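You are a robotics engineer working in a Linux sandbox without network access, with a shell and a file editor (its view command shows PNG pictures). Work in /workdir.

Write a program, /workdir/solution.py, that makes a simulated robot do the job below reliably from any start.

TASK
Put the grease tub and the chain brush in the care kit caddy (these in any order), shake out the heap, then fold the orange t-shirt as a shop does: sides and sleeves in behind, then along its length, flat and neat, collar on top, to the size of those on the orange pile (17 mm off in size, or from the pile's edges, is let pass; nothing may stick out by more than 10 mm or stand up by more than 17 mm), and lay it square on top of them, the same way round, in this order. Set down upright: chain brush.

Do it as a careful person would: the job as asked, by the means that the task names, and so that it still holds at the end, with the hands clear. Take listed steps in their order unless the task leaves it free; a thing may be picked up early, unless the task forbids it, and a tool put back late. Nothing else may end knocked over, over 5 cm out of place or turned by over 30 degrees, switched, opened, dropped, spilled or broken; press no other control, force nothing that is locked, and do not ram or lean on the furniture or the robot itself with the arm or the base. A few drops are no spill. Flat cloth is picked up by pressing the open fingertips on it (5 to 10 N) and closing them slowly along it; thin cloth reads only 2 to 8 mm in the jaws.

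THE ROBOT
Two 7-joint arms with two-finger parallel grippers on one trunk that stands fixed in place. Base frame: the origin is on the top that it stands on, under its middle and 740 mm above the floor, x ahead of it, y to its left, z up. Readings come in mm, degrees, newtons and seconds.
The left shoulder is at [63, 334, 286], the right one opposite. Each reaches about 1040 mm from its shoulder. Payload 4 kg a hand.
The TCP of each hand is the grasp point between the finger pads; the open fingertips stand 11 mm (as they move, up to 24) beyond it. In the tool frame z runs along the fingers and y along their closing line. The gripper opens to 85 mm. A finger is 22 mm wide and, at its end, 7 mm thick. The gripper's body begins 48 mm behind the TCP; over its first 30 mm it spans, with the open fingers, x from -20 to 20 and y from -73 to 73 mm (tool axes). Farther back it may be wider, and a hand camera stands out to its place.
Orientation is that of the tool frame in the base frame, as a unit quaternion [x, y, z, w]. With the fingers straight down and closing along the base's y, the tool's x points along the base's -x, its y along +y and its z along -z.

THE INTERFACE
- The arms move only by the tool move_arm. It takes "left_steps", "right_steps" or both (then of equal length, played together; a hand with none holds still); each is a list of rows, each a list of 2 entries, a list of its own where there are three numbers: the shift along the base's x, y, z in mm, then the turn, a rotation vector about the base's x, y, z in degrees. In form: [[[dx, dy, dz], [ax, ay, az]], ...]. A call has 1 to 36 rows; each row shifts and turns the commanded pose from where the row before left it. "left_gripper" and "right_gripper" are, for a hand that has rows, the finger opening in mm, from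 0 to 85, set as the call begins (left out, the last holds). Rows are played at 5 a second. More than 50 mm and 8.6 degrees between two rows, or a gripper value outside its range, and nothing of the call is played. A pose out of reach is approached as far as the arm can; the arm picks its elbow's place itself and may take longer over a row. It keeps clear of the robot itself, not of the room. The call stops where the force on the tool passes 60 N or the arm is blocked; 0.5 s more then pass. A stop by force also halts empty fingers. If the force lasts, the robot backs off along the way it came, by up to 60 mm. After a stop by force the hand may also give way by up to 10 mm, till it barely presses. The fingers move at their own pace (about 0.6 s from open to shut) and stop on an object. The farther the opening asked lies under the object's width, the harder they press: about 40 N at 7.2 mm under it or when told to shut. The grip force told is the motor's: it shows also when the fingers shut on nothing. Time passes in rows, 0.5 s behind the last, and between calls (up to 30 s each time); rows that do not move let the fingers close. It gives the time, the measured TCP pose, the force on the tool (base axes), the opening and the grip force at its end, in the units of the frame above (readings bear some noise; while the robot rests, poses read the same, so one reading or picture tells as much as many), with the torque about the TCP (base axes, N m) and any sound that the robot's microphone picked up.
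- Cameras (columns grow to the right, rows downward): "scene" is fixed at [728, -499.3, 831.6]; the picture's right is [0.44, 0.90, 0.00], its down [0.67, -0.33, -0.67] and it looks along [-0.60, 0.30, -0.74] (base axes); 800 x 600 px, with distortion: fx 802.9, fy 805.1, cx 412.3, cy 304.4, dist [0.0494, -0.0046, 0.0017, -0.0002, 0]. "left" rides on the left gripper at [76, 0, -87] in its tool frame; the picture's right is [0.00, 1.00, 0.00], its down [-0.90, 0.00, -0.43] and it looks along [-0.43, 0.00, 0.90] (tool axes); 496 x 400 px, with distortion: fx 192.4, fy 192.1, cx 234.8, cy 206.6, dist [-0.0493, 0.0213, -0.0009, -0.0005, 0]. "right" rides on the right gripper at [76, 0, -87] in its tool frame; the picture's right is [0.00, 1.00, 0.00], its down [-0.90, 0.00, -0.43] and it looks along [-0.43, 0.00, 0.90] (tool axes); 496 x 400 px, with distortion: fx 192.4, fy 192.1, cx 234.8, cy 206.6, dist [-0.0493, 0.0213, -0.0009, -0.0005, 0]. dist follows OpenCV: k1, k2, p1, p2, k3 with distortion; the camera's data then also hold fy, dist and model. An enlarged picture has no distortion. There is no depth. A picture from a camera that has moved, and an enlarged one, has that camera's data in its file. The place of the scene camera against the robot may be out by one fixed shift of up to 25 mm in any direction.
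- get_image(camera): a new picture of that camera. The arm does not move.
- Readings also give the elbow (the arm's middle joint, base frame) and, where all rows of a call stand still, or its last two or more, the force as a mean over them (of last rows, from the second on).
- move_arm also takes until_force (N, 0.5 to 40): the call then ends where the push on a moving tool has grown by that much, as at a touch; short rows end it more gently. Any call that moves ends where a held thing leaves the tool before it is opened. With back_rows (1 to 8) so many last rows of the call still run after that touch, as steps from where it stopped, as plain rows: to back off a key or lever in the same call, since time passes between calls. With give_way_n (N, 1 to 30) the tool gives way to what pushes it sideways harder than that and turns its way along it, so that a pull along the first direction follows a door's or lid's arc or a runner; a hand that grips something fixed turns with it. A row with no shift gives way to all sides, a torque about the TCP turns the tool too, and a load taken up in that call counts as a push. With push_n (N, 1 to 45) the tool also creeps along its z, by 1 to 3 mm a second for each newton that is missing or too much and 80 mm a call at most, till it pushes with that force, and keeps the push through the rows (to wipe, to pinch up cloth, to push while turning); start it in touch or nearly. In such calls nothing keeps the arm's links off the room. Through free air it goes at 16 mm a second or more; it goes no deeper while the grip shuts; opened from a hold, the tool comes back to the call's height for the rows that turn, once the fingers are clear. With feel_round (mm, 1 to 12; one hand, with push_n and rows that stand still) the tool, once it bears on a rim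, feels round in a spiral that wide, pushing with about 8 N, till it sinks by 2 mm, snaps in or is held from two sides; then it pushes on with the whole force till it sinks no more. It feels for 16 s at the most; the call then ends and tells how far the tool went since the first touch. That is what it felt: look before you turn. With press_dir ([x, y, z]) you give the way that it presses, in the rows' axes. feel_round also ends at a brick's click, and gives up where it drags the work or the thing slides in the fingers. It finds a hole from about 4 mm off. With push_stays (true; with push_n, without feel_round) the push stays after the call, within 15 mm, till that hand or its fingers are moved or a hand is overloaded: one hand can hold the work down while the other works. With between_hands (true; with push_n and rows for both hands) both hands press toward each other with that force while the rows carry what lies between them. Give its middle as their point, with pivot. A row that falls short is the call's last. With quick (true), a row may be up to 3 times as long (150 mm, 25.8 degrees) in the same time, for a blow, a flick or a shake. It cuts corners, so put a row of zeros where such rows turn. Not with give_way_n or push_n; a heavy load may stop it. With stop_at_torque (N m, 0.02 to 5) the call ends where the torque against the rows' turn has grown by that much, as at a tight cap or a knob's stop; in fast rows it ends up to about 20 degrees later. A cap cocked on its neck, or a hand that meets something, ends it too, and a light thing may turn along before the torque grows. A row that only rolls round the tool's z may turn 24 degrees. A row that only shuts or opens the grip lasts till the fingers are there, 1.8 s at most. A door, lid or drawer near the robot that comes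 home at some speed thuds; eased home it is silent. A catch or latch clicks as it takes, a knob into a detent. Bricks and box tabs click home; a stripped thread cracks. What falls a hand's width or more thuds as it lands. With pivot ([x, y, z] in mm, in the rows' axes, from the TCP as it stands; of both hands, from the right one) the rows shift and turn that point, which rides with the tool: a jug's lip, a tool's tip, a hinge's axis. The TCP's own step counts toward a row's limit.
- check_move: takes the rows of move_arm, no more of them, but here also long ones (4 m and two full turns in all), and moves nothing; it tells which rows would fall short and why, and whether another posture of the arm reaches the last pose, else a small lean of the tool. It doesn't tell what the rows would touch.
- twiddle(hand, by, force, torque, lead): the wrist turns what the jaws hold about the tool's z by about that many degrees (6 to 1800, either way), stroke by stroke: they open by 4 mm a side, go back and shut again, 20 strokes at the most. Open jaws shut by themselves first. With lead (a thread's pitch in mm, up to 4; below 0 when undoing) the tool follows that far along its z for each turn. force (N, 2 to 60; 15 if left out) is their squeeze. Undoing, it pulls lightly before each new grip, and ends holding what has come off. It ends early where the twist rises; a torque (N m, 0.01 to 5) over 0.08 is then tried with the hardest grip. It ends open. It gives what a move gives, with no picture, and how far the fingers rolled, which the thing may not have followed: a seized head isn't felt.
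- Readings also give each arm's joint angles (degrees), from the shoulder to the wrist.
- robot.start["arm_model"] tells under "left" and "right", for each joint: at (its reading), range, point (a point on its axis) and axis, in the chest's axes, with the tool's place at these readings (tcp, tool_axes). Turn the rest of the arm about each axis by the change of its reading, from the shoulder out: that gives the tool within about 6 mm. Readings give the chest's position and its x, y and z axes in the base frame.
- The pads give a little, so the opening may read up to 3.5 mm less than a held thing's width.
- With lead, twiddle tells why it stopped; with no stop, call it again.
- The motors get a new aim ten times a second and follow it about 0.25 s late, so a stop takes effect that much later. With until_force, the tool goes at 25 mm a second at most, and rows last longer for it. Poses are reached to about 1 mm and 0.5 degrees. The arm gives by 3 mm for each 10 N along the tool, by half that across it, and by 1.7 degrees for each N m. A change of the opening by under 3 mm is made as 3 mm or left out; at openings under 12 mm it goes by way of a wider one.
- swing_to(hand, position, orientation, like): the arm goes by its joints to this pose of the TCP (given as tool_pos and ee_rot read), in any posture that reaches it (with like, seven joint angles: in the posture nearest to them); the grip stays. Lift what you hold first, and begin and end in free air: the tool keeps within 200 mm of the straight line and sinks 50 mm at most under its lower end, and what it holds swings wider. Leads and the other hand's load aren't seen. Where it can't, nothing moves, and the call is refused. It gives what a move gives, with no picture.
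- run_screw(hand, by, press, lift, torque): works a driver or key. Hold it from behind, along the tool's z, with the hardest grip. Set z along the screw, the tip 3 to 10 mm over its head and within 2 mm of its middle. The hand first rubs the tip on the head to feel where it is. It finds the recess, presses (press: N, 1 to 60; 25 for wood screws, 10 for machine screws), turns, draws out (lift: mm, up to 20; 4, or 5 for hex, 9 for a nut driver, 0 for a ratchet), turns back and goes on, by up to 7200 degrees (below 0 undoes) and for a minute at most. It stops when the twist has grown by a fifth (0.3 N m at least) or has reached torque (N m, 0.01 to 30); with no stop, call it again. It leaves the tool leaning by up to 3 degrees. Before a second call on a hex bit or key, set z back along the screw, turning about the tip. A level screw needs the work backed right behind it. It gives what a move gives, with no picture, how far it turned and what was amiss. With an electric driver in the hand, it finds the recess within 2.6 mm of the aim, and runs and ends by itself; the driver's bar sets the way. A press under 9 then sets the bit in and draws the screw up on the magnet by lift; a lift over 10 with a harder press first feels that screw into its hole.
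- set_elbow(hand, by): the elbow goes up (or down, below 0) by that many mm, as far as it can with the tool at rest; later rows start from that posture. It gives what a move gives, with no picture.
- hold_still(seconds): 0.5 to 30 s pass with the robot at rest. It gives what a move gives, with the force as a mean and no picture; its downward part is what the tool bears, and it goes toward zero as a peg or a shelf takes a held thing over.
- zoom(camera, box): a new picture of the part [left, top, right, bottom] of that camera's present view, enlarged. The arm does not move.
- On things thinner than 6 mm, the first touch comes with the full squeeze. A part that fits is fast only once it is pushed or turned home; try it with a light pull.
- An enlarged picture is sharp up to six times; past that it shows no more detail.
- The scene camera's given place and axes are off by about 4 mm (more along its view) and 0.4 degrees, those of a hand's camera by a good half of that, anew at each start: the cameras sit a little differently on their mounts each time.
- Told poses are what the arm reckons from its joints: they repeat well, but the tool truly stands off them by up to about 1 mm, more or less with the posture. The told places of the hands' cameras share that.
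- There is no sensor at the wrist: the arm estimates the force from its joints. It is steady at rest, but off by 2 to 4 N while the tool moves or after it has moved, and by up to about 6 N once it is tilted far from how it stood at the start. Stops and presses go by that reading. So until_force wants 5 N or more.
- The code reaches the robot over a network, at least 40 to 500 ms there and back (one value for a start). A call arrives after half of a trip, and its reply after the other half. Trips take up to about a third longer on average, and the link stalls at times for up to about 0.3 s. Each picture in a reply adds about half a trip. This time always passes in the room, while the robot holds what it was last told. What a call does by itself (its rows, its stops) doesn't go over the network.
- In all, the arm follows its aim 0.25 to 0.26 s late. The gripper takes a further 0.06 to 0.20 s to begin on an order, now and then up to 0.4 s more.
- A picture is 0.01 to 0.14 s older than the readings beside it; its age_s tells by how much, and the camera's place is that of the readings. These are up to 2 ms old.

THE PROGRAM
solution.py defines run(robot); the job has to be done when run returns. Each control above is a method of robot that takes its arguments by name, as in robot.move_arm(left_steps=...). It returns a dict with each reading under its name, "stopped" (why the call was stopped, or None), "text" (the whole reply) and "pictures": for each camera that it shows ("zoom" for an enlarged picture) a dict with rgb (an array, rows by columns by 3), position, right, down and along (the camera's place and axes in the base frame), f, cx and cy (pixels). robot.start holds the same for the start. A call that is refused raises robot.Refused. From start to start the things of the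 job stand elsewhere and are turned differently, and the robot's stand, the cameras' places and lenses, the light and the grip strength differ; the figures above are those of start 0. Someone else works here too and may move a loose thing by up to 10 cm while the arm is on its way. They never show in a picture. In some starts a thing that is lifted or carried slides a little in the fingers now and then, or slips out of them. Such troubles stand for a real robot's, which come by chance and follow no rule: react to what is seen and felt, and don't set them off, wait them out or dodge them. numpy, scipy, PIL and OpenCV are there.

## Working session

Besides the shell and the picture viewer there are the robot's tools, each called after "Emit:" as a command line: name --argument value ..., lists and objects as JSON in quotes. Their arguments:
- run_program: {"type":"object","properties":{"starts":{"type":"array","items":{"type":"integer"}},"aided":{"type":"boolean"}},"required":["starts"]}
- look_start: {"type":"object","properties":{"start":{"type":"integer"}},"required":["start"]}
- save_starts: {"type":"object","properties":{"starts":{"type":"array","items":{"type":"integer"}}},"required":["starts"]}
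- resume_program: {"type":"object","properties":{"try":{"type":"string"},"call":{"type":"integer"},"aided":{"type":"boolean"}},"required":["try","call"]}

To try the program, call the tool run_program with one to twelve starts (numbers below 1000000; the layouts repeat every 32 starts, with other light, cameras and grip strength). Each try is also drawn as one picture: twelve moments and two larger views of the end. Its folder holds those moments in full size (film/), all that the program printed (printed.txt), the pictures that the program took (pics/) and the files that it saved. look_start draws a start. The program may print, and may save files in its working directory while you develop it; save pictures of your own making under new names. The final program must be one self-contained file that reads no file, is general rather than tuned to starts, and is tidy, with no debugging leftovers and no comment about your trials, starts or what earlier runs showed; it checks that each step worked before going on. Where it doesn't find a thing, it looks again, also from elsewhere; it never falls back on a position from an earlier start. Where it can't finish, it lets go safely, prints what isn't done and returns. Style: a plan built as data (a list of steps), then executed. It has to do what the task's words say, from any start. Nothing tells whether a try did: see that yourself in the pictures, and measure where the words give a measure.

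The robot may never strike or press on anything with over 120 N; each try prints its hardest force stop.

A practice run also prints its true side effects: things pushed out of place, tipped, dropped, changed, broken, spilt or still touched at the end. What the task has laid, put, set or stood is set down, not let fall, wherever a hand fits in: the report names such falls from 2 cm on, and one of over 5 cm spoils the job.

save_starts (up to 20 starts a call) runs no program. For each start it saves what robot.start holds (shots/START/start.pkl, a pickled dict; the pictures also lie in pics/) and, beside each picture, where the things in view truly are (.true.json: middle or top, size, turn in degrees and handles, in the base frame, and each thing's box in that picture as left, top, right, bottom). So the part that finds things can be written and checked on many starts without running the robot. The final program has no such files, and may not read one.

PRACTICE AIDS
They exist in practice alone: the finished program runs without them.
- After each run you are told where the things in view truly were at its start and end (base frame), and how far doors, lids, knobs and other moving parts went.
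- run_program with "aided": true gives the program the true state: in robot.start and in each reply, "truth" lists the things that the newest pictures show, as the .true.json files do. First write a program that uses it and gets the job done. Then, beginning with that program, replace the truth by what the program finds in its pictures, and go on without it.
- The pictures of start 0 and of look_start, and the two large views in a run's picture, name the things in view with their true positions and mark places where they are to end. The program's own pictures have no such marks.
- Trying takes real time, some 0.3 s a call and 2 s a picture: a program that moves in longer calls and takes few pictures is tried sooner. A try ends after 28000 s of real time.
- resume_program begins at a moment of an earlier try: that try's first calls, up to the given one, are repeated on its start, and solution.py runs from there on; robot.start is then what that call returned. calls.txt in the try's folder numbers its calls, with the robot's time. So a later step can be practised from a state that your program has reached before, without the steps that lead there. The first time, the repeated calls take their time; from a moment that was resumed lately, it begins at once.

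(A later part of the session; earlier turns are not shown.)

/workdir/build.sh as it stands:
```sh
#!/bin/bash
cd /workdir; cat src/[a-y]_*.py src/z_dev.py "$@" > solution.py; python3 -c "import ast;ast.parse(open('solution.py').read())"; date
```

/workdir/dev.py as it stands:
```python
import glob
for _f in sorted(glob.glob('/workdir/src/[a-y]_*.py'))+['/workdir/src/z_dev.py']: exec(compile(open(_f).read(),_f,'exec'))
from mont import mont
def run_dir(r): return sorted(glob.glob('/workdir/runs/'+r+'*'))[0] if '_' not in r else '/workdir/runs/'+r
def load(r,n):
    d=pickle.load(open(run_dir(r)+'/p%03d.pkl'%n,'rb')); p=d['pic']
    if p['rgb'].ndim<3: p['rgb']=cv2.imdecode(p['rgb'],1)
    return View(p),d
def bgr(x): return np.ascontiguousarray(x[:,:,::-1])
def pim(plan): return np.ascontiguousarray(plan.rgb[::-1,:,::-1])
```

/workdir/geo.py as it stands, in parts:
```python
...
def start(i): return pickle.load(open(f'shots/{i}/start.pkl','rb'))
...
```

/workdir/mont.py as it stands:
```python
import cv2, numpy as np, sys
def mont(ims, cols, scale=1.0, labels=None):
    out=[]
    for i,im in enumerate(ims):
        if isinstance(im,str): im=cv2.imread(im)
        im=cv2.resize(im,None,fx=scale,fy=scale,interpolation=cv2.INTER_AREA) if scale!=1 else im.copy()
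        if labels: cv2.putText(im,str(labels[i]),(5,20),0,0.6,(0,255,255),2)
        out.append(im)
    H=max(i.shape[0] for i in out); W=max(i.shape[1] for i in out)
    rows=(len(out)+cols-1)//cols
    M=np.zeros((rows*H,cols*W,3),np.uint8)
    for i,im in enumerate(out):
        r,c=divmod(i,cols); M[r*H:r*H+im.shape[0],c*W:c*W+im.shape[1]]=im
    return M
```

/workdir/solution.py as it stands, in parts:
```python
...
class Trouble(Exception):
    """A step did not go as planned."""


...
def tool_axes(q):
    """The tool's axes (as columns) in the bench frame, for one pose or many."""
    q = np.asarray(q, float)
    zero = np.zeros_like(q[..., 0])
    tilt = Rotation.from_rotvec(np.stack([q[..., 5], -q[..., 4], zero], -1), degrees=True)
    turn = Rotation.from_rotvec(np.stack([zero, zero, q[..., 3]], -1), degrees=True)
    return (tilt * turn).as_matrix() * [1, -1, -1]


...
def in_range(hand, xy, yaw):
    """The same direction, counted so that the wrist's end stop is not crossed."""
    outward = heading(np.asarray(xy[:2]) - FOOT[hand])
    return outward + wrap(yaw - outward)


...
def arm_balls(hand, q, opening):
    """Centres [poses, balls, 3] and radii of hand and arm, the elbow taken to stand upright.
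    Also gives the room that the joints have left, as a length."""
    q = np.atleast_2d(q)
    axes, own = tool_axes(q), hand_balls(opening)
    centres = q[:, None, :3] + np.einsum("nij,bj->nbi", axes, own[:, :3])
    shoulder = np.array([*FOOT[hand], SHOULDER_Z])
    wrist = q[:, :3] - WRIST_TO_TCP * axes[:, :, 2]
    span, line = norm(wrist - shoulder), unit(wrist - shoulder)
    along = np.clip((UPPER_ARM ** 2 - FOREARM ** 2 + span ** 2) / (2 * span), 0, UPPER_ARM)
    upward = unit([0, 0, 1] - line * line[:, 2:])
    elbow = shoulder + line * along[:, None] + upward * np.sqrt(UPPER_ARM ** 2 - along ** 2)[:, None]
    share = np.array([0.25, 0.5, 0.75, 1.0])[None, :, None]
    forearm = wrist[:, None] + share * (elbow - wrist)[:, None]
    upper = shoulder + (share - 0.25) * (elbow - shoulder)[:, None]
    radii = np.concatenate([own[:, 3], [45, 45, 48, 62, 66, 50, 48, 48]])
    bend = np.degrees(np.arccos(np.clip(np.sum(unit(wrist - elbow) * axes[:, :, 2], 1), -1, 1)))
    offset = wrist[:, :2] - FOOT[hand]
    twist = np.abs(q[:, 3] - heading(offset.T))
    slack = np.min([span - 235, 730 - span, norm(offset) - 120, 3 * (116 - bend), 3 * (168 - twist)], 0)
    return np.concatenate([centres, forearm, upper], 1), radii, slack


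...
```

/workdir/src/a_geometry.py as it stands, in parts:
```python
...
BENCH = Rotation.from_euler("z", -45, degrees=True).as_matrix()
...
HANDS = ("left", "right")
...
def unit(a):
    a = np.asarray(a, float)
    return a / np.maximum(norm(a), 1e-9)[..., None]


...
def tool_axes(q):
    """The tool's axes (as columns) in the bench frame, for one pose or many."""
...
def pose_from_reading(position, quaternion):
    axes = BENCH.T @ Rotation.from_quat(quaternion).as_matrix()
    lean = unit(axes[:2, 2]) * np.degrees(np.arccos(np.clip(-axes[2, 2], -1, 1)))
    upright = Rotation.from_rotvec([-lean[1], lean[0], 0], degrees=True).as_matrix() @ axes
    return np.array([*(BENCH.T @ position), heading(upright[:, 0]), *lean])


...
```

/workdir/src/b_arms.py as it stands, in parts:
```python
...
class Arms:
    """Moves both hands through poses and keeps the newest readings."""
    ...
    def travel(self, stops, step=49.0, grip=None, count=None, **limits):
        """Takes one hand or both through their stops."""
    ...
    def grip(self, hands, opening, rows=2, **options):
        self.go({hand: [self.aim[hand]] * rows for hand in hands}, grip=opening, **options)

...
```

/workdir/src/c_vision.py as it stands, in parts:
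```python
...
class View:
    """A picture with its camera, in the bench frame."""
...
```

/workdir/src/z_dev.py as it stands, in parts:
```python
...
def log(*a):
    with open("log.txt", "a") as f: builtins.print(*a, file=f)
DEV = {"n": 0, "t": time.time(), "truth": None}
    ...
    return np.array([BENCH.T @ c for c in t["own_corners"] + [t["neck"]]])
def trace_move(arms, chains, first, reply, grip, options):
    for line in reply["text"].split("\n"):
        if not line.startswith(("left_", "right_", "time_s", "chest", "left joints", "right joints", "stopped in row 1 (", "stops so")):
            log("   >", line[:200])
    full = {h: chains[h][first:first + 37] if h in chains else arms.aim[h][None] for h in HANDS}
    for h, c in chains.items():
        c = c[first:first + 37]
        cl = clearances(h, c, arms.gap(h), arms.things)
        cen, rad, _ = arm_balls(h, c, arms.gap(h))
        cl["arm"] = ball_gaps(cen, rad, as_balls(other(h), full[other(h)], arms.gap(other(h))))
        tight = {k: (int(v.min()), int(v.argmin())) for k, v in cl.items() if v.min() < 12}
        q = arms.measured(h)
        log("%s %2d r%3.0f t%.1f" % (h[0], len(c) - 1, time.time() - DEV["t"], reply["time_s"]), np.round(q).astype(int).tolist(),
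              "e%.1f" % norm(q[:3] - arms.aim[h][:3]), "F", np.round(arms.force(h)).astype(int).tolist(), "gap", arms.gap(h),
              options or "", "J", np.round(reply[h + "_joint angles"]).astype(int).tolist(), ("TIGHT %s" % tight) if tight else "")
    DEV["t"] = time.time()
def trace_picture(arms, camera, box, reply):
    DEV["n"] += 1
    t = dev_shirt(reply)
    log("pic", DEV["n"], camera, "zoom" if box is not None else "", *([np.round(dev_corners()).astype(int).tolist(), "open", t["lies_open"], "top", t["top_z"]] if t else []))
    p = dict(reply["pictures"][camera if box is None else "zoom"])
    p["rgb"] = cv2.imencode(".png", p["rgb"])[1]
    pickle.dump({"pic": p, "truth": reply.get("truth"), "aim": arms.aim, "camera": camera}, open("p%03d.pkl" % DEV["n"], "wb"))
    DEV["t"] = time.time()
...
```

```bash
cd /workdir; python3 - <<'E'
s=open('src/z_dev.py').read()
s=s.replace('''    full = {h:''','''    with open("moves.pkl", "ab") as f:
        pickle.dump({"chains": {h: c[first:first + 37] for h, c in chains.items()}, "reply": {k: v for k, v in reply.items() if k != "pictures"}}, f)
    full = {h:''')
open('src/z_dev.py','w').write(s)
E
cp ex.py ex_unfold.py; cat > ex.py <<'E'


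def run(robot):
    arms = Arms(robot)
    rng = np.random.default_rng(1)
    arms.travel({"left": [[200, 250, 380, -90], [50, 200, 330, -60]], "right": [[620, -100, 380, 0]]}, grip=40)
    for i in range(30):
        arms.travel({"left": [rng.uniform(30, 300), rng.uniform(80, 300), rng.uniform(150, 500), rng.uniform(-120, 100)]})
        if i % 10 == 9:
            arms.grip(["left"], None, rows=15)
            r = robot.set_elbow(hand="left", by=100)
            log(r["text"][:200], r["left_joint angles"], r["time_s"])
            with open("moves.pkl", "ab") as f:
                pickle.dump({"chains": {}, "reply": {k: v for k, v in r.items() if k != "pictures"}}, f)
    arms.travel({"left": [-130, 70, 300, -90]})
    arms.travel({"right": [400, 100, 350, 30]})
    for i in range(30):
        arms.travel({"right": [rng.uniform(150, 450), rng.uniform(60, 330), rng.uniform(150, 500), rng.uniform(-40, 200)]})
E
./build.sh exlib.py ex.py
```

```text
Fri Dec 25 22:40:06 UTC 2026
```

Emit:
run_program --starts '[10]'

```text
start 10: the program ran to its end; ended at 204 s after 69 calls; force stops 0; side effects: none; picture: runs/014_start10/film.png
truly, at the start (base frame, mm): grease tub middle [361.0, -369.0, 19.0], turned -28.0 degrees; care kit caddy top [375.0, -542.0, 4.0], turned -45.0 degrees; chain brush middle [288.0, -403.0, 18.0], turned -48.0 degrees; orange t-shirt middle [384.0, -83.0, 22.0], its own corners (two of the hem, then the upper outer ends) [[332.0, -63.0, 3.0], [391.0, -82.0, 2.0], [362.0, -150.0, 1.0], [436.0, 28.0, 2.0]], the middle of its top edge [441.0, -92.0, 2.0], 22% lying open; care kit caddy middle [405.0, -511.0, 11.0], turned -45.0 degrees; wash bottle middle [435.0, -276.0, 49.0], turned -45.0 degrees; bottle cap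 middle [248.0, -463.0, 10.0], turned -45.0 degrees; bottle cap middle [214.0, -497.0, 10.0], turned -45.0 degrees; oil bottle middle [391.0, -320.0, 44.0], turned -45.0 degrees; yellow polishing cloth middle [588.0, -296.0, 16.0], its own corners [[612.0, -311.0, 1.0], [546.0, -372.0, 1.0], [654.0, -355.0, 48.0], [689.0, -218.0, 1.0]], 27% lying open
truly, at the end (base frame, mm): grease tub middle [361.0, -369.0, 19.0], turned -28.0 degrees; care kit caddy top [375.0, -542.0, 4.0], turned -45.0 degrees; chain brush middle [288.0, -403.0, 18.0], turned -48.0 degrees; orange t-shirt middle [384.0, -83.0, 22.0], its own corners (two of the hem, then the upper outer ends) [[332.0, -63.0, 3.0], [391.0, -82.0, 2.0], [362.0, -150.0, 1.0], [436.0, 28.0, 2.0]], the middle of its top edge [441.0, -92.0, 2.0], 22% lying open; folded orange t-shirt middle [-127.0, 144.0, 52.0], turned -52.0 degrees; folded orange t-shirt middle [-115.0, 146.0, 31.0], turned -51.0 degrees; folded orange t-shirt middle [-122.0, 145.0, 10.0], turned -53.0 degrees
```

```bash
cd /workdir; cut -c1-170 runs/014_start10/log.txt | head -50
```

```text
l 22 r  3 t5.1 [50, 200, 330, -60, 0, 0] e0.5 F [-1, -1, 0] gap 40.5  J [61, -8, -2, 109, 0, 78, 43] 
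r 22 r  3 t5.1 [620, -99, 379, 0, 0, 0] e1.4 F [-1, 0, -1] gap 40.5  J [-19, 6, 12, 88, -1, 87, -13] 
l 21 r  4 t9.9 [169, 290, 200, 89, 0, 0] e1.4 F [-1, 0, 0] gap 40.5  J [51, 14, 10, 112, -3, 54, -83] 
l 15 r  3 t13.6 [114, 174, 439, -30, 0, 0] e1.0 F [-1, 0, 0] gap 40.5  J [55, 2, -9, 81, 0, 98, 11] 
l  4 r  2 t15.1 [179, 87, 413, -1, 0, 0] e1.4 F [-2, -1, 1] gap 40.5  J [67, 14, -7, 70, 2, 95, -27] 
l  6 r  2 t16.9 [120, 255, 255, -20, 0, 0] e2.1 F [-4, -1, 0] gap 40.5  J [48, 4, -1, 112, 0, 63, 17] 
l  6 r  2 t18.8 [67, 169, 220, -62, 0, 0] e1.5 F [-1, 0, 0] gap 40.5  J [56, 3, -12, 121, 1, 56, 39] 
l 21 r  5 t23.6 [234, 142, 318, 96, 0, 0] e2.0 F [-2, 0, 0] gap 40.5  J [69, 19, 10, 82, -3, 80, -110] 
l 20 r  3 t28.3 [292, 241, 339, -59, 0, 0] e2.4 F [-2, 0, 1] gap 40.5  J [39, 25, -16, 70, 7, 86, 50] 
l  6 r  2 t30.2 [75, 294, 329, -94, 0, 0] e2.1 F [-1, 0, 0] gap 40.5  J [22, -6, -17, 107, -2, 78, 101] 
l 22 r  3 t35.2 [202, 252, 362, 82, 0, 0] e4.2 F [-2, 0, 1] gap 40.5  J [36, 12, -16, 84, 3, 85, -88] 
l 24 r  5 t40.7 [43, 196, 310, -106, 0, 0] e2.9 F [-3, -1, 0] gap 40.5  J [35, -8, -24, 112, -3, 75, 93] 
l 15 r  4 t44.3 [44, 196, 310, -106, 0, 0] e3.2 F [-3, -1, 0] gap 40.5  J [35, -8, -24, 112, -3, 75, 93] 
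time_s: 45.3
left_tool_pos: [169.6, 107.7, 309.8]
left_ee_rot: [-0.251, 0.968, 0.0, 0.003]
left_force: [-2.5, 1.1, 0.3]
left_torque: [-0.09, -0.55, 0.07]
left_finger_gap: 40.5
left_grip_force: 0.2
lef [34.9, -7.8, -24.5, 112.4, -3.1, 74.6, 92.6] 45.3
l  6 r  2 t47.2 [205, 267, 356, -63, 0, 0] e2.5 F [-1, -1, 0] gap 40.5  J [31, 12, -19, 84, 4, 84, 58] 
l 14 r  4 t50.7 [259, 192, 327, 46, 0, 0] e3.1 F [-2, 0, 0] gap 40.5  J [53, 20, -4, 77, 1, 82, -57] 
l  6 r  2 t52.7 [72, 260, 388, 53, 0, 0] e2.2 F [-3, -1, 1] gap 40.5  J [46, -7, -1, 98, 0, 89, -56] 
l 20 r  4 t57.4 [85, 257, 216, -102, 0, 0] e3.1 F [-2, -1, -1] gap 40.5  J [50, 3, 1, 122, 0, 55, 98] 
l 12 r  3 t60.5 [264, 269, 456, -16, 0, 0] e3.3 F [-1, 0, -1] gap 40.5  J [56, 22, 18, 52, -7, 107, 20] 
l  9 r  2 t62.9 [106, 81, 375, 39, 0, 0] e2.8 F [-1, 0, -1] gap 40.5  J [86, 6, 9, 88, -1, 86, -71] 
l  6 r  2 t64.9 [258, 142, 224, 21, 0, 0] e2.9 F [-1, -1, 0] gap 40.5  J [72, 26, 15, 89, -7, 66, -31] 
l  6 r  1 t66.8 [250, 292, 201, -14, 0, 0] e3.1 F [-1, 0, 0] gap 40.5  J [49, 24, 9, 97, -4, 60, 20] 
l 15 r  4 t70.4 [274, 172, 354, -114, 0, 0] e3.7 F [-2, 0, -1] gap 40.5  J [49, 24, -14, 69, 6, 88, 97] 
l 24 r  4 t75.9 [215, 282, 438, 75, 0, 0] e3.3 F [-2, -1, 0] gap 40.5  J [59, 13, 22, 68, -5, 100, -69] 
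l 15 r  3 t79.5 [215, 282, 438, 75, 0, 0] e3.6 F [-2, -1, 0] gap 40.5  J [59, 13, 22, 68, -5, 100, -69] 
time_s: 80.5
left_tool_pos: [351.5, 47.2, 438.2]
left_ee_rot: [0.966, 0.258, 0.0, 0.002]
left_force: [-2.2, 0.2, 0.1]
left_torque: [-0.22, -0.57, 0.0]
left_finger_gap: 40.5
left_grip_force: 0.1
left_j [59.4, 13.1, 21.6, 68.0, -4.9, 99.6, -69.0] 80.5
l 20 r  4 t85.1 [211, 133, 419, -73, 0, 0] e2.6 F [-2, -2, 0] gap 40.5  J [60, 16, -6, 67, 2, 97, 52] 
l  2 r  1 t86.2 [257, 93, 438, -84, 0, 0] e2.3 F [-1, -2, 0] gap 40.5  J [63, 26, -8, 49, 4, 105, 59] 
l  4 r  1 t87.8 [133, 150, 392, -81, 0, 0] e1.9 F [-2, 0, 0] gap 40.5  J [58, 5, -10, 86, 1, 89, 59] 
l  8 r  2 t90.0 [139, 81, 241, -27, 0, 0] e2.3 F [-2, -1, 1] gap 40.5  J [71, 14, -5, 103, 2, 63, -5] 
l 10 r  2 t92.8 [61, 219, 282, 40, 0, 0] e2.5 F [-2, -1, 0] gap 40.5  J [62, -5, 4, 116, 0, 69, -53] 
l  6 r  2 t94.7 [209, 174, 452, 19, 0, 0] e2.9 F [-2, -1, 0] gap 40.5  J [63, 14, 6, 63, -1, 103, -32] 
l 12 r  2 t97.7 [251, 155, 340, -77, 0, 0] e1.9 F [-2, -1, 0] gap 40.5  J [54, 21, -10, 75, 4, 85, 58] 
l  4 r  1 t99.2 [301, 134, 239, -104, 0, 0] e2.1 F [-2, -1, 0] gap 40.5  J [52, 32, -16, 77, 8, 72, 81] 
l  6 r  2 t101.3 [101, 248, 394, -91, 0, 0] e1.6 F [-1, -1, 0] gap 40.5  J [37, -3, -12, 93, -1, 89, 87] 
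l  9 r  2 t103.7 [134, 173, 382, -19, 0, 0] e2.1 F [-2, -1, 0] gap 40.5  J [44, 4, -20, 88, 2, 88, 0] 
```

```bash
cd /workdir; cat > ik.py <<'E'
from dev import *
def moves(run):
    out=[]
    with open(run_dir(run)+'/moves.pkl','rb') as f:
        while True:
            try: out.append(pickle.load(f))
            except EOFError: return out
def rodr(a,t):
    K=np.array([[0,-a[2],a[1]],[a[2],0,-a[0]],[-a[1],a[0],0]]); return np.eye(3)+np.sin(t)*K+(1-np.cos(t))*K@K
class Kin:
    def __init__(s,m):
        s.at=np.array(m['at']); s.p=(np.array(m['point'])+[0,0,286])@BENCH; s.a=unit(np.array(m['axis']))@BENCH
        s.tcp=(np.array(m['tcp'])+[0,0,286])@BENCH; s.R=BENCH.T@np.array(m['tool_axes']).T
    def fk(s,q):
        R=np.eye(3); t=np.zeros(3); P=[];A=[]
        for i in range(7):
            P.append(R@s.p[i]+t); A.append(R@s.a[i]); r=rodr(s.a[i],np.radians(q[i]-s.at[i]))
            t=R@(s.p[i]-r@s.p[i])+t; R=R@r
        return R@s.tcp+t,R@s.R,np.array(P),np.array(A)
    def jac(s,q):
        x,R,P,A=s.fk(q); return x,R,np.vstack([np.cross(A,x-P).T/1000,A.T]),P
def swivel(P):
    line=unit(P[5]-P[1]); up=unit([0,0,1]-line*line[2]); e=P[3]-P[1]; e=e-line*(e@line)
    return np.degrees(np.arctan2(e@np.cross(up,line),e@up))
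if __name__=='__main__':
    st=pickle.load(open('shots/10/start.pkl','rb')); M=moves('014')
    for hand in HANDS:
        K=Kin(st['arm_model'][hand]); q=np.array(st[hand+'_joint angles'])
        for m in M:
            qn=np.array(m['reply'][hand+'_joint angles'])
            if hand in m['chains']:
                c=m['chains'][hand]; qq=q.copy()
                for a,b in zip(c,c[1:]):
                    for f in (.5,1):
                        g=a+(b-a)*f; x,R,J,P=K.jac(qq)
                        e=np.r_[(g[:3]-x)/1000,Rotation.from_matrix(tool_axes(g)@R.T).as_rotvec()]
                        qq=qq+np.degrees(np.linalg.pinv(J)@e)
                meas=pose_from_reading(m['reply'][hand+'_tool_pos'],m['reply'][hand+'_ee_rot'])
                print(hand[0],'sw before %.0f pred %.0f real %.0f'%(swivel(K.fk(q)[2]),swivel(K.fk(qq)[2]),swivel(K.fk(qn)[2])),qn.round(),'res',(meas[:3]-c[-1][:3]).round(1))
            q=qn
E
python3 ik.py
```

```text
l sw before -0 pred 0 real -1 [ 61.  -8.  -2. 109.   0.  78.  43.] res [-0.1  0.5 -0.1]
l sw before -1 pred -3 real -3 [ 51.  14.  10. 112.  -3.  54. -83.] res [ 1.   0.6 -0.7]
l sw before -3 pred 0 real 0 [55.  2. -9. 81.  0. 98. 11.] res [ 0.3  0.9 -0.4]
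l sw before 0 pred 4 real 3 [ 67.  14.  -7.  70.   2.  95. -27.] res [ 0.6  0.6 -1.1]
l sw before 3 pred 0 real 0 [ 48.   4.  -1. 112.   0.  63.  17.] res [ 0.7  1.6 -1.2]
l sw before 0 pred 1 real 1 [ 56.   3. -12. 121.   1.  56.  39.] res [ 0.7  0.7 -1.1]
l sw before 1 pred -3 real -4 [  69.   19.   10.   82.   -3.   80. -110.] res [ 1.   0.8 -1.6]
l sw before -4 pred 9 real 9 [ 39.  25. -16.  70.   7.  86.  50.] res [ 2.   1.2 -0.6]
l sw before 9 pred -3 real -3 [ 22.  -6. -17. 107.  -2.  78. 101.] res [ 1.4  0.6 -1.4]
l sw before -3 pred 5 real 5 [ 36.  12. -16.  84.   3.  85. -88.] res [ 3.4  1.2 -2.2]
l sw before 5 pred -6 real -6 [ 35.  -8. -24. 112.  -3.  75.  93.] res [ 2.8 -0.5 -0.8]
l sw before -6 pred -6 real -6 [ 35.  -8. -24. 112.  -3.  75.  93.] res [ 3.1 -0.2 -1. ]
l sw before -6 pred 6 real 6 [ 31.  12. -19.  84.   4.  84.  58.] res [ 2.1 -0.1 -1.3]
l sw before 6 pred 2 real 2 [ 53.  20.  -4.  77.   1.  82. -57.] res [ 2.6  0.1 -1.7]
l sw before 2 pred -0 real -1 [ 46.  -7.  -1.  98.  -0.  89. -56.] res [ 1.8  0.  -1.4]
l sw before -1 pred -0 real 0 [ 50.   3.   1. 122.   0.  55.  98.] res [ 2.8  0.  -1.4]
l sw before 0 pred -5 real -9 [ 56.  22.  18.  52.  -7. 107.  20.] res [ 3.1 -0.7 -0.9]
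l sw before -9 pred -1 real -1 [ 86.   6.   9.  88.  -1.  86. -71.] res [ 2.5 -0.7 -1.1]
l sw before -1 pred -5 real -7 [ 72.  26.  15.  89.  -7.  66. -31.] res [ 2.6 -0.4 -1.3]
l sw before -7 pred -4 real -3 [49. 24.  9. 97. -4. 60. 20.] res [ 2.7  0.  -1.6]
l sw before -3 pred 8 real 8 [ 49.  24. -14.  69.   6.  88.  97.] res [ 2.6 -1.5 -2.2]
l sw before 8 pred -6 real -7 [ 59.  13.  22.  68.  -5. 100. -69.] res [ 3.1 -0.2 -1. ]
l sw before -7 pred -7 real -7 [ 59.  13.  22.  68.  -5. 100. -69.] res [ 3.3 -0.3 -1.2]
l sw before -7 pred 3 real 3 [60. 16. -6. 67.  2. 97. 52.] res [ 2.6 -0.7 -0.1]
l sw before 3 pred 6 real 6 [ 63.  26.  -8.  49.   4. 105.  59.] res [ 2.2 -0.5 -0.5]
l sw before 6 pred 1 real 1 [ 58.   5. -10.  86.   1.  89.  59.] res [ 1.9 -0.1 -0.3]
l sw before 1 pred 3 real 2 [ 71.  14.  -5. 103.   2.  63.  -5.] res [ 2.1 -0.  -1. ]
l sw before 2 pred 1 real 0 [ 62.  -5.   4. 116.   0.  69. -53.] res [ 2.3 -0.  -0.9]
l sw before 0 pred -1 real -2 [ 63.  14.   6.  63.  -1. 103. -32.] res [ 2.4 -0.6 -1.5]
l sw before -2 pred 5 real 5 [ 54.  21. -10.  75.   4.  85.  58.] res [ 1.8 -0.7 -0.5]
l sw before 5 pred 9 real 10 [ 52.  32. -16.  77.   8.  72.  81.] res [ 2.   0.4 -0.7]
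l sw before 10 pred -1 real -1 [ 37.  -3. -12.  93.  -1.  89.  87.] res [ 1.5  0.  -0.6]
l sw before -1 pred 2 real 2 [ 44.   4. -20.  88.   2.  88.   0.] res [ 2.   0.  -0.5]
l sw before 2 pred 2 real 2 [ 44.   4. -20.  88.   2.  88.   0.] res [ 1.8  0.1 -0.4]
l sw before 2 pred -19 real -17 [ 68. -15. -37. 117.  -9.  75.  34.] res [ 0.6  0.3 -0.5]
r sw before 12 pred 2 real 2 [-19.   6.  12.  88.  -1.  87. -13.] res [-0.1  0.8 -1.1]
r sw before 2 pred -0 real -0 [  8.   1. -14.  98.   0.  81. -37.] res [ 0.7  0.3 -1.1]
r sw before -0 pred -13 real -13 [ 27.  26. -22.  58.   9.  98. -43.] res [ 0.4  0.5 -0.9]
r sw before -13 pred -5 real -5 [ 31.  15. -15. 114.   5.  52. -85.] res [ 0.9  0.1 -1. ]
r sw before -5 pred -7 real -7 [ 23.  10. -33. 107.   6.  65.  -5.] res [-0.  -0.1 -0.7]
r sw before -7 pred -21 real -23 [  9.  29. -35.  50.  17. 105.  61.] res [ 0.2  0.1 -1.1]
r sw before -23 pred -15 real -14 [ 28.  29. -22.  55.  11.  98. -11.] res [ 0.1  0.9 -1.2]
r sw before -14 pred -4 real -4 [  53.   18.  -10.  102.    3.   60. -116.] res [ 0.3  0.7 -1.1]
r sw before -4 pred -21 real -22 [ 16.  29. -40.  86.  19.  72.  41.] res [ 0.2  1.5 -1.7]
r sw before -22 pred 1 real 1 [ 11.  -0. -27.  74.   0. 106. -27.] res [ 0.1  0.7 -2.1]
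r sw before 1 pred -24 real -25 [ 25.  36. -40.  88.  24.  65.  21.] res [-0.7  0.8 -2.4]
r sw before -25 pred -20 real -20 [ 15.  20. -54. 106.  19.  62.  41.] res [ 0.1  0.5 -1.9]
r sw before -20 pred -27 real -26 [ 27.  33. -40.  56.  21.  96.  22.] res [-0.4  0.8 -2.7]
r sw before -26 pred -15 real -16 [-13.  13. -64. 103.  13.  71.  87.] res [ 0.2  0.9 -2.7]
r sw before -16 pred -20 real -18 [ 42.  33. -25.  43.  14. 106. -58.] res [-1.2  1.  -1. ]
r sw before -18 pred -7 real -9 [  5.  12. -35. 100.   7.  70.  -6.] res [-0.9  1.  -1.5]
r sw before -9 pred -13 real -13 [ 40.  13. -36.  61.  12. 104. -88.] res [-1.2  1.  -1.8]
r sw before -13 pred -23 real -26 [-11.  26. -58. 103.  24.  64.  77.] res [-0.7  2.5 -0.8]
r sw before -26 pred -9 real -8 [ 31.   6. -43.  66.   8. 104. -94.] res [-0.9  0.9 -1.6]
r sw before -8 pred -25 real -28 [ -1.  24. -52.  61.  19. 103.  23.] res [-0.5  1.5 -0.8]
r sw before -28 pred -21 real -21 [ 24.  34. -35.  96.  22.  57. -45.] res [-1.   1.3 -1.4]
r sw before -21 pred -10 real -10 [ 28.  20. -25. 108.  10.  55. -89.] res [-1.3  0.6 -1.1]
r sw before -10 pred -9 real -8 [  6.   9. -38.  77.   5.  96.  17.] res [-1.3  0.1 -0.2]
r sw before -8 pred -11 real -12 [ 14.  23. -23.  69.   9.  89. -52.] res [-0.9  0.6  0.3]
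r sw before -12 pred -25 real -26 [-20.  26. -61. 116.  28.  54.  90.] res [-2.  -0.3 -0.8]
r sw before -26 pred -20 real -20 [ 17.  25. -39.  75.  15.  85.   8.] res [-1.8 -0.6 -1.5]
r sw before -20 pred -3 real -3 [ 25.   3. -44.  90.   2.  88. -17.] res [-2.6 -1.3 -0.2]
r sw before -3 pred -22 real -23 [ 34.  37. -34.  80.  21.  69. -33.] res [-1.3 -1.  -1.6]
r sw before -23 pred -7 real -7 [  45.   23.  -15.   90.    6.   68. -114.] res [-1.2 -1.5 -0.3]
r sw before -7 pred -9 real -8 [ 34.  11. -37. 115.   8.  56. -31.] res [-1.6 -1.1 -0.9]
r sw before -8 pred -31 real -32 [ 29.  31. -44.  38.  26. 111.  50.] res [-1.4 -1.6 -1.3]
r sw before -32 pred -7 real -7 [  31.   22.  -10.   48.    4.  104. -118.] res [-1.2 -2.6 -0.3]
```

```bash
cd /workdir; cat > src/a_geometry.py <<'E'
import cv2
import numpy as np
from scipy import ndimage
from scipy.optimize import least_squares
from scipy.spatial.transform import Rotation

# ---------------------------------------------------------------------------------------------
# Geometry. Work is done in the bench frame: u along the wall, v toward the wall, z up (mm).
# A hand's pose is [u, v, z, yaw, lean u, lean v]: the place of its shut fingertips, the direction
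# of its camera's side, and the tilt (degrees) toward which its fingers point.
# ---------------------------------------------------------------------------------------------
BENCH = Rotation.from_euler("z", -45, degrees=True).as_matrix()
WALL = 450.0
HANDS = ("left", "right")
FOOT = {"left": (BENCH.T @ [60, 330, 0])[:2], "right": (BENCH.T @ [60, -330, 0])[:2]}
SHOULDER_Z, UPPER_ARM, FOREARM, WRIST_TO_TIP, TCP_TO_TIP = 286.0, 421.0, 314.0, 334.0, 24.0
POST = np.array([[0, 0, 0, 0, 0, 35, 48], [-78, -78, 118, 44, 44, 102, 30], [-6, -6, 120, -150, -150, 940, 20]], float)


class Trouble(Exception):
    """A step did not go as planned."""


def other(hand):
    return "right" if hand == "left" else "left"


def norm(a):
    return np.linalg.norm(a, axis=-1)


def unit(a):
    a = np.asarray(a, float)
    return a / np.maximum(norm(a), 1e-9)[..., None]


def heading(d):
    return np.degrees(np.arctan2(d[1], d[0]))


def toward(angle):
    return np.array([np.cos(np.radians(angle)), np.sin(np.radians(angle))])


def left_of(d):
    return np.array([-d[1], d[0]])


def wrap(angle):
    return (angle + 180) % 360 - 180


def moved(q, by=(0, 0), up=0.0):
    shifted = np.array(q, float)
    shifted[:3] += [by[0], by[1], up]
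    return shifted


def tool_axes(q):
    """The tool's axes (as columns) in the bench frame, for one pose or many."""
    q = np.asarray(q, float)
    zero = np.zeros_like(q[..., 0])
    tilt = Rotation.from_rotvec(np.stack([q[..., 5], -q[..., 4], zero], -1), degrees=True)
    turn = Rotation.from_rotvec(np.stack([zero, zero, q[..., 3]], -1), degrees=True)
    return (tilt * turn).as_matrix() * [1, -1, -1]


def pose_from_reading(position, quaternion):
    axes = BENCH.T @ Rotation.from_quat(quaternion).as_matrix()
    lean = unit(axes[:2, 2]) * np.degrees(np.arccos(np.clip(-axes[2, 2], -1, 1)))
    upright = Rotation.from_rotvec([-lean[1], lean[0], 0], degrees=True).as_matrix() @ axes
    return np.array([*(BENCH.T @ position + TCP_TO_TIP * axes[:, 2]), heading(upright[:, 0]), *lean])


def in_range(hand, xy, yaw):
    """The same direction, counted so that the wrist's end stop is not crossed."""
    outward = heading(np.asarray(xy[:2]) - FOOT[hand])
    return outward + wrap(yaw - outward)


def upright_rod(xy, height, radius):
    """An obstacle, given like all others by two ends and a radius."""
    return [xy[0], xy[1], 0, xy[0], xy[1], max(height - 0.6 * radius, 1), radius]


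class Chain:
    """An arm's joints: tells how the elbow will swing while the tool follows a path."""

    def __init__(self, model):
        chest = np.array([0, 0, SHOULDER_Z])
        self.zero = np.array(model["at"])
        self.points = (np.array(model["point"]) + chest) @ BENCH
        self.axes = unit(model["axis"]) @ BENCH
        self.tool = BENCH.T @ np.array(model["tool_axes"]).T
        self.tip = (np.array(model["tcp"]) + chest) @ BENCH + TCP_TO_TIP * self.tool[:, 2]

    def place(self, joints):
        turns = Rotation.from_rotvec(self.axes * (joints - self.zero)[:, None], degrees=True).as_matrix()
        turned, shift, points, axes = np.eye(3), np.zeros(3), [], []
        for point, axis, turn in zip(self.points, self.axes, turns):
            points.append(turned @ point + shift)
            axes.append(turned @ axis)
            shift = shift + turned @ (point - turn @ point)
            turned = turned @ turn
        return turned @ self.tip + shift, turned @ self.tool, np.array(points), np.array(axes)

    def swivel(self, joints):
        """The elbow's angle from upright, about the line from the shoulder to the wrist."""
        points = self.place(joints)[2]
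        line, elbow = unit(points[5] - points[1]), points[3] - points[1]
        upward = unit([0, 0, 1] - line * line[2])
        return np.arctan2(elbow @ np.cross(upward, line), elbow @ upward)

    def follow(self, joints, start, poses):
        """The joint angles at each pose, where the joints move as little as they can."""
        result = []
        for before, after in zip([start, *poses], poses):
            for q in np.linspace(before, after, 4)[1:]:
                tip, tool, points, axes = self.place(joints)
                jacobian = np.vstack([np.cross(axes, tip - points).T / 1000, axes.T])
                error = [*(q[:3] - tip) / 1000, *Rotation.from_matrix(tool_axes(q) @ tool.T).as_rotvec()]
                change = jacobian.T @ np.linalg.solve(jacobian @ jacobian.T + 1e-5 * np.eye(6), error)
                joints = joints + np.degrees(change)
            result.append(joints)
        return np.array(result)


def hand_balls(opening):
    """Balls [x, y, z, radius] that cover a hand, in tool axes from its fingertips."""
    half = opening / 2
    balls = [[0, side * y, z, radius] for y, z, radius in
             ((half + 3, -12, 12), (half + 10, -46, 17), (0.3 * half + 40, -86, 21)) for side in (1, -1)]
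    balls += [[0, 0, -99, 40], [0, 0, -144, 45], [0, 0, -199, 45], [0, 0, -264, 45], [0, 0, -334, 58],
              [76, 0, -121, 20], [65, 28, -194, 24], [65, -28, -194, 24], [-52, 0, -134, 24]]
    return np.array(balls, float)


def arm_balls(hand, q, opening, swivel):
    """Balls [poses, balls, 4] that cover hand and arm, and the room that the joints have left."""
    q = np.atleast_2d(q)
    axes, own = tool_axes(q), hand_balls(opening)
    centres = q[:, None, :3] + np.einsum("nij,bj->nbi", axes, own[:, :3])
    shoulder = np.array([*FOOT[hand], SHOULDER_Z])
    wrist = q[:, :3] - WRIST_TO_TIP * axes[:, :, 2]
    span, line = norm(wrist - shoulder), unit(wrist - shoulder)
    along = np.clip((UPPER_ARM ** 2 - FOREARM ** 2 + span ** 2) / (2 * span), 0, UPPER_ARM)
    upward = unit([0, 0, 1] - line * line[:, 2:])
    swivel = np.reshape(swivel, (-1, 1))
    outward = np.cos(swivel) * upward + np.sin(swivel) * np.cross(upward, line)
    elbow = shoulder + line * along[:, None] + outward * np.sqrt(UPPER_ARM ** 2 - along ** 2)[:, None]
    share = np.array([0.25, 0.5, 0.75, 1.0])[None, :, None]
    forearm = wrist[:, None] + share * (elbow - wrist)[:, None]
    upper = shoulder + (share - 0.25) * (elbow - shoulder)[:, None]
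    centres = np.concatenate([centres, forearm, upper], 1)
    radii = np.broadcast_to(np.concatenate([own[:, 3], [45, 45, 48, 64, 66, 50, 50, 52]])[:, None], (*centres.shape[:2], 1))
    bend = np.degrees(np.arccos(np.clip(np.sum(unit(wrist - elbow) * axes[:, :, 2], 1), -1, 1)))
    offset = wrist[:, :2] - FOOT[hand]
    twist = np.abs(q[:, 3] - heading(offset.T))
    slack = np.min([span - 238, 732 - span, norm(offset) - 130, 3 * (117 - bend), 3 * (175 - twist)], 0)
    return np.concatenate([centres, radii], 2), slack


def gap_to_rods(balls, rods):
    gap = np.full(len(balls), np.inf)
    for rod in rods:
        offset, along = balls[..., :3] - rod[:3], rod[3:6] - rod[:3]
        nearest = np.clip(offset @ along / (along @ along), 0, 1)[..., None] * along
        gap = np.minimum(gap, (norm(offset - nearest) - balls[..., 3]).min(1) - rod[6])
    return gap


def gap_between(balls, others):
    a, b = balls[..., :3], others[..., :3]
    squares = np.sum(a * a, -1)[..., None] + np.sum(b * b, -1)[..., None, :] - 2 * a @ np.swapaxes(b, -1, -2)
    return (np.sqrt(np.maximum(squares, 0)) - balls[..., 3:] - others[..., None, :, 3]).min((-1, -2))


def clearances(hand, q, opening, swivel, things, other_arm):
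    """How far each pose keeps the arm from its limits and from all that it could touch."""
    balls, slack = arm_balls(hand, q, opening, swivel)
    gripper = balls[:, :len(hand_balls(opening))]
    column = np.array([upright_rod(FOOT[hand], 290, 50)])
    return {"joints": slack,
            "wall": (WALL - balls[..., 1] - balls[..., 3]).min(1),
            "bench": (gripper[:, 4:, 2] - gripper[:, 4:, 3]).min(1),
            "post": gap_to_rods(balls, POST),
            "itself": np.minimum(gap_to_rods(gripper, column), gap_between(gripper, balls[:, -4:])),
            "things": gap_to_rods(gripper, things),
            "other arm": gap_between(balls, other_arm)}
E
cat > src/b_arms.py <<'E'


# ---------------------------------------------------------------------------------------------
# Motion. A stop is [u, v, z, yaw]; the lean that keeps the arm clear is worked out here.
# ---------------------------------------------------------------------------------------------
LEANS = np.array([[0.0, 0.0]] + [tilt * toward(a) for tilt in (4, 8, 13, 18, 24, 30, 37, 45, 54)
                                 for a in np.arange(0, 360, 15 if tilt > 10 else 30)])
LEAN_CHANGE = norm(LEANS[:, None] - LEANS)
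MARGIN = 24.0
STEP, TURN = 46.0, 8.4


class Arms:
    """Moves both hands and keeps the newest readings."""

    def __init__(self, robot):
        self.robot = robot
        self.reading = dict(robot.start)
        self.chain = {hand: Chain(robot.start["arm_model"][hand]) for hand in HANDS}
        self.things = np.zeros((0, 7))
        self.aim = {}
        for hand in HANDS:
            q = self.measured(hand)
            expected = heading(q[:2] - FOOT[hand]) + self.joints(hand)[6] * (-1 if hand == "left" else 1)
            q[3] = expected + wrap(q[3] - expected)
            self.aim[hand] = q

    def measured(self, hand):
        q = pose_from_reading(self.reading[hand + "_tool_pos"], self.reading[hand + "_ee_rot"])
        if hand in self.aim:
            q[3] = self.aim[hand][3] + wrap(q[3] - self.aim[hand][3])
        return q

    def joints(self, hand):
        return np.array(self.reading[hand + "_joint angles"], float)

    def gap(self, hand):
        return self.reading[hand + "_finger_gap"]

    def force(self, hand):
        return BENCH.T @ self.reading[hand + "_force"]

    def plan(self, stops, opening=None, level=False, spacing=2 * STEP):
        """Poses through the stops, with the least lean that keeps both arms clear.
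        With level, the last pose has both fingertips at one height."""
        count = max(len(places) for places in stops.values())
        paths = {hand: [self.aim[hand][:4]] for hand in HANDS}
        for i in range(count):
            goals = {hand: stops[hand][min(i, len(stops[hand]) - 1)] if hand in stops else paths[hand][0] for hand in HANDS}
            moves = [np.array(goals[hand], float) - paths[hand][-1] for hand in HANDS]
            parts = int(np.ceil(max(max(norm(d[:3]) / spacing, abs(d[3]) / (3.8 * TURN), 1) for d in moves)))
            for hand in HANDS:
                paths[hand] += list(np.linspace(paths[hand][-1], goals[hand], parts + 1)[1:])
        count = len(paths["left"]) - 1
        poses = {hand: np.column_stack([paths[hand][1:], np.tile(self.aim[hand][4:] * (hand not in stops), (count, 1))])
                 for hand in HANDS}
        swivel = {hand: np.full(count, self.chain[hand].swivel(self.joints(hand))) for hand in HANDS}
        width = {hand: max(self.gap(hand), (opening or 0) * (hand in stops)) for hand in HANDS}
        for _ in range(2):
            for hand in stops:
                neighbour = arm_balls(other(hand), poses[other(hand)], width[other(hand)], swivel[other(hand)])[0]
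                poses[hand] = self.lean_along(hand, poses[hand], width[hand], swivel[hand], neighbour, level)
                joints = self.chain[hand].follow(self.joints(hand), self.aim[hand], poses[hand])
                swivel[hand] = np.array([self.chain[hand].swivel(angles) for angles in joints])
        return {hand: poses[hand] for hand in stops}

    def lean_along(self, hand, poses, opening, swivel, neighbour, level):
        """The cheapest sequence of leans along a path."""
        change = 0.4 * LEAN_CHANGE + 0.02 * LEAN_CHANGE ** 2
        first = norm(LEANS - self.aim[hand][4:])
        total, choices = 0.4 * first + 0.02 * first ** 2, []
        for i, q in enumerate(poses):
            options = np.column_stack([np.tile(q[:4], (len(LEANS), 1)), LEANS])
            room = np.array(list(clearances(hand, options, opening, swivel[i], self.things, neighbour[i]).values()))
            lack = np.maximum(MARGIN - room, 0)
            cost = 0.5 * norm(LEANS) + np.sum(0.6 * lack + 0.12 * lack ** 2, 0)
            if level and i == len(poses) - 1:
                cost += 2.5 * np.abs(LEANS @ left_of(toward(q[3]))) + 0.5 * norm(LEANS)
            if i:
                choices.append(np.argmin(total + change, 1))
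                total = np.min(total + change, 1)
            total = total + cost
        picked = [np.argmin(total)]
        for choice in reversed(choices):
            picked.append(choice[picked[-1]])
        return np.column_stack([poses[:, :4], LEANS[picked[::-1]]])

    def travel(self, stops, step=STEP, grip=None):
        """Takes one hand or both through their stops."""
        stops = {hand: np.atleast_2d(np.array(places, float)) for hand, places in stops.items()}
        self.go(self.plan(stops, grip, spacing=2 * step), step=step, grip=grip)

    def cut(self, paths, step):
        """Cuts the hands' paths into poses that lie one row apart."""
        poses = {hand: [self.aim[hand].copy()] for hand in paths}
        for hand in paths:
            if self.aim[hand][2] > 30 and not 0.5 < self.gap(hand) < 15:
                poses[hand][0][:3] += np.clip(self.measured(hand)[:3] - self.aim[hand][:3], -1.5, 1.5)
        for i in range(max(len(path) for path in paths.values())):
            goals = {hand: path[min(i, len(path) - 1)] for hand, path in paths.items()}
            length = step[i] if np.ndim(step) else step
            moves = [goals[hand] - poses[hand][-1] for hand in paths]
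            count = max(max(norm(d[:3]) / length, 1.02 * norm(d[3:]) / TURN, 1) for d in moves)
            for hand in paths:
                poses[hand] += list(np.linspace(poses[hand][-1], goals[hand], int(np.ceil(count - 0.01)) + 1)[1:])
        return {hand: np.array(chain) for hand, chain in poses.items()}

    def go(self, paths, step=STEP, grip=None, **options):
        """Takes the hands through their poses together. Tells whether a touch ended the move."""
        chains = self.cut({hand: np.atleast_2d(path) for hand, path in paths.items()}, step)
        count = len(next(iter(chains.values()))) - 1
        for first in range(0, count, 36):
            call = dict(options)
            for hand, chain in chains.items():
                part = chain[first:first + 37]
                axes = tool_axes(part)
                shifts = np.diff(part[:, :3] - TCP_TO_TIP * axes[:, :, 2], axis=0) @ BENCH.T
                turns = Rotation.from_matrix(BENCH @ axes[1:] @ np.swapaxes(BENCH @ axes[:-1], 1, 2))
                call[hand + "_steps"] = np.stack([shifts, turns.as_rotvec(degrees=True)], 1).tolist()
                if grip is not None:
                    call[hand + "_gripper"] = float(grip)
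                self.aim[hand] = part[-1].copy()
            before = {h: self.joints(h) for h in HANDS} #DEV
            reply = self.robot.move_arm(**call)
            self.reading.update(reply)
            trace_move(self, chains, first, reply, before, options) #DEV
            short = "out of reach" in reply["text"] and any(
                norm(self.measured(hand)[:3] - self.aim[hand][:3]) > 8 for hand in chains)
            if reply["stopped"] or short or "push_n" in options:
                for hand in chains:
                    self.aim[hand] = self.measured(hand)
                    self.aim[hand][2] -= 0.3 * max(self.force(hand)[2], 0)
            if reply["stopped"] and "as much as was asked" in reply["stopped"]:
                return True
            if reply["stopped"] or short:
                raise Trouble(reply["stopped"] or "a pose was out of reach")
        return False

    def grip(self, hands, opening, rows=2, **options):
        self.go({hand: [self.aim[hand]] * rows for hand in hands}, grip=opening, **options)

    def look(self, camera, box=None):
        if box is None:
            reply = self.robot.get_image(camera=camera)
        else:
            reply = self.robot.zoom(camera=camera, box=[int(round(side)) for side in box])
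        trace_picture(self, camera, box, reply) #DEV
        return View(reply["pictures"][camera if box is None else "zoom"])
E
python3 - <<'E'
s=open('/workdir/src/z_dev.py').read()
a=s.index('def trace_move'); b=s.index('def trace_picture')
s=s[:a]+'''def trace_move(arms, chains, first, reply, before, options):
    for line in reply["text"].split("\\n"):
        if not line.startswith(("left_", "right_", "time_s", "chest", "left joints", "right joints", "stopped in row 1 (", "stops so")):
            log("   >", line[:200])
    n = len(next(iter(chains.values()))[first:first + 37])
    full = {h: chains[h][first:first + 37] if h in chains else np.tile(arms.aim[h], (n, 1)) for h in HANDS}
    sw = {h: np.linspace(arms.chain[h].swivel(before[h]), arms.chain[h].swivel(arms.joints(h)), n) for h in HANDS}
    DEV["calls"] = DEV.get("calls", 0) + 1
    for h in chains:
        c = full[h]
        cl = clearances(h, c, arms.gap(h), sw[h], arms.things, arm_balls(other(h), full[other(h)], arms.gap(other(h)), sw[other(h)])[0])
        tight = {k: (int(v.min()), int(v.argmin())) for k, v in cl.items() if v.min() < 10}
        q = arms.measured(h)
        log("#%d %s %2d r%3.0f t%.1f" % (DEV["calls"], h[0], len(c) - 1, time.time() - DEV["t"], reply["time_s"]), np.round(q).astype(int).tolist(),
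              "e%.1f" % norm(q[:3] - arms.aim[h][:3]), "F", np.round(arms.force(h)).astype(int).tolist(), "gap", arms.gap(h),
              options or "", "sw%d q7 %d" % (np.degrees(sw[h][-1]), arms.joints(h)[6]), ("TIGHT %s" % tight) if tight else "")
    DEV["t"] = time.time()
'''+s[b:]
s=s.replace('''    DEV["n"] += 1
''','''    DEV["n"] += 1
    DEV["calls"] = DEV.get("calls", 0) + 1
''').replace('log("pic", DEV["n"]','log("#%d pic" % DEV["calls"], DEV["n"]')
s+='''
def dev_resume(robot, arms=None):
    if "arm_model" not in robot.start:
        robot.start["arm_model"] = DEV_MODEL
'''
import pickle
s+='DEV_MODEL = '+repr(pickle.load(open('/workdir/shots/10/start.pkl','rb'))['arm_model'])+'\n'
open('/workdir/src/z_dev.py','w').write(s)
E
cat > fake.py <<'E'
"offline stand-in: plays the moves with the kinematic model and reports clearances"
from dev import *
import time as _t
class Fake(Arms):
    def __init__(s,start=10,bottle=403,quiet=False):
        class R: pass
        r=R(); r.start=pickle.load(open('/workdir/shots/%d/start.pkl'%start,'rb')); Arms.__init__(s,r)
        s.J={h:np.array(r.start[h+'_joint angles']) for h in HANDS}; s.G={h:85 for h in HANDS}; s.quiet=quiet; s.worst={}
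        s.things=np.array([upright_rod((bottle,113),98,19),upright_rod((bottle,50),88,16)]); s.rows=0; s.ready=True
    def joints(s,h): return s.J[h] if hasattr(s,'J') else Arms.joints(s,h)
    def gap(s,h): return s.G[h]
    def measured(s,h): return s.aim[h].copy() if hasattr(s,'ready') else Arms.measured(s,h)
    def go(s,paths,step=STEP,grip=None,**o):
        ch=s.cut({h:np.atleast_2d(p) for h,p in paths.items()},step); n=len(next(iter(ch.values()))); s.rows+=n+3
        full={h:ch.get(h,np.tile(s.aim[h],(n,1))) for h in HANDS}; sw={}; JJ={}
        for h in HANDS:
            if h in ch and grip is not None: s.G[h]=max(grip,3)
            JJ[h]=s.chain[h].follow(s.J[h],full[h][0],full[h]) if h in ch else np.tile(s.J[h],(n,1))
            sw[h]=np.array([s.chain[h].swivel(j) for j in JJ[h]])
        for h in ch:
            cl=clearances(h,full[h],s.G[h],sw[h],s.things,arm_balls(other(h),full[other(h)],s.G[other(h)],sw[other(h)])[0])
            cl['q7']=3*(175-abs(JJ[h][:,6])); cl['q5']=3*(175-abs(JJ[h][:,4]))
            tight={k:(int(v.min()),int(v.argmin())) for k,v in cl.items() if v.min()<14}
            for k,v in cl.items(): s.worst[h[0]+k]=min(s.worst.get(h[0]+k,999),int(v.min()))
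            s.aim[h]=full[h][-1].copy(); s.J[h]=JJ[h][-1]
            if not s.quiet: print(h[0],n-1,np.round(s.aim[h]).astype(int).tolist(),'maxlean',int(norm(full[h][:,4:]).max()),'J',np.round(s.J[h]).astype(int).tolist(),tight or '')
        return False
E
python3 - <<'E'
import os; os.chdir('/workdir')
from fake import *
a=Fake(18); t=time.time()
a.travel({"left": [[200, 300, 380, -90], [-50, 180, 330, -60]], "right": [[520, 20, 380, 0], [330, 100, 400, 90]]}, grip=40); print(time.time()-t)
a.travel({"left":[142,150,0,63],"right":[380,380,120,0]})
a.travel({"left": [[142,150, 150, 63], [-20, 280, 410, 0]], "right": [[400, 350, 230, 0], [455, 280, 410, 0]]}); print(time.time()-t)
E
```

```text
l 32 [-50, 180, 330, -60, 0, 0] maxlean 0 J [46, -21, -19, 113, -7, 88, 42] 
r 32 [330, 100, 400, 90, 0, 0] maxlean 0 J [32, -2, -2, 87, 0, 95, 11] 
0.16498208045959473
l 15 [142, 150, 0, 63, 0, 0] maxlean 0 J [60, 36, -8, 124, 13, 21, -97] 
r 15 [380, 380, 120, 0, 0, 13] maxlean 13 J [39, 36, 9, 89, -12, 43, -69] 
l 12 [-20, 280, 410, 0, 0, 0] maxlean 0 J [44, -19, 0, 98, 0, 101, 2] 
r 12 [455, 280, 410, 0, 0, 0] maxlean 13 J [30, 29, 14, 45, -7, 107, -65] 
0.3556346893310547
```

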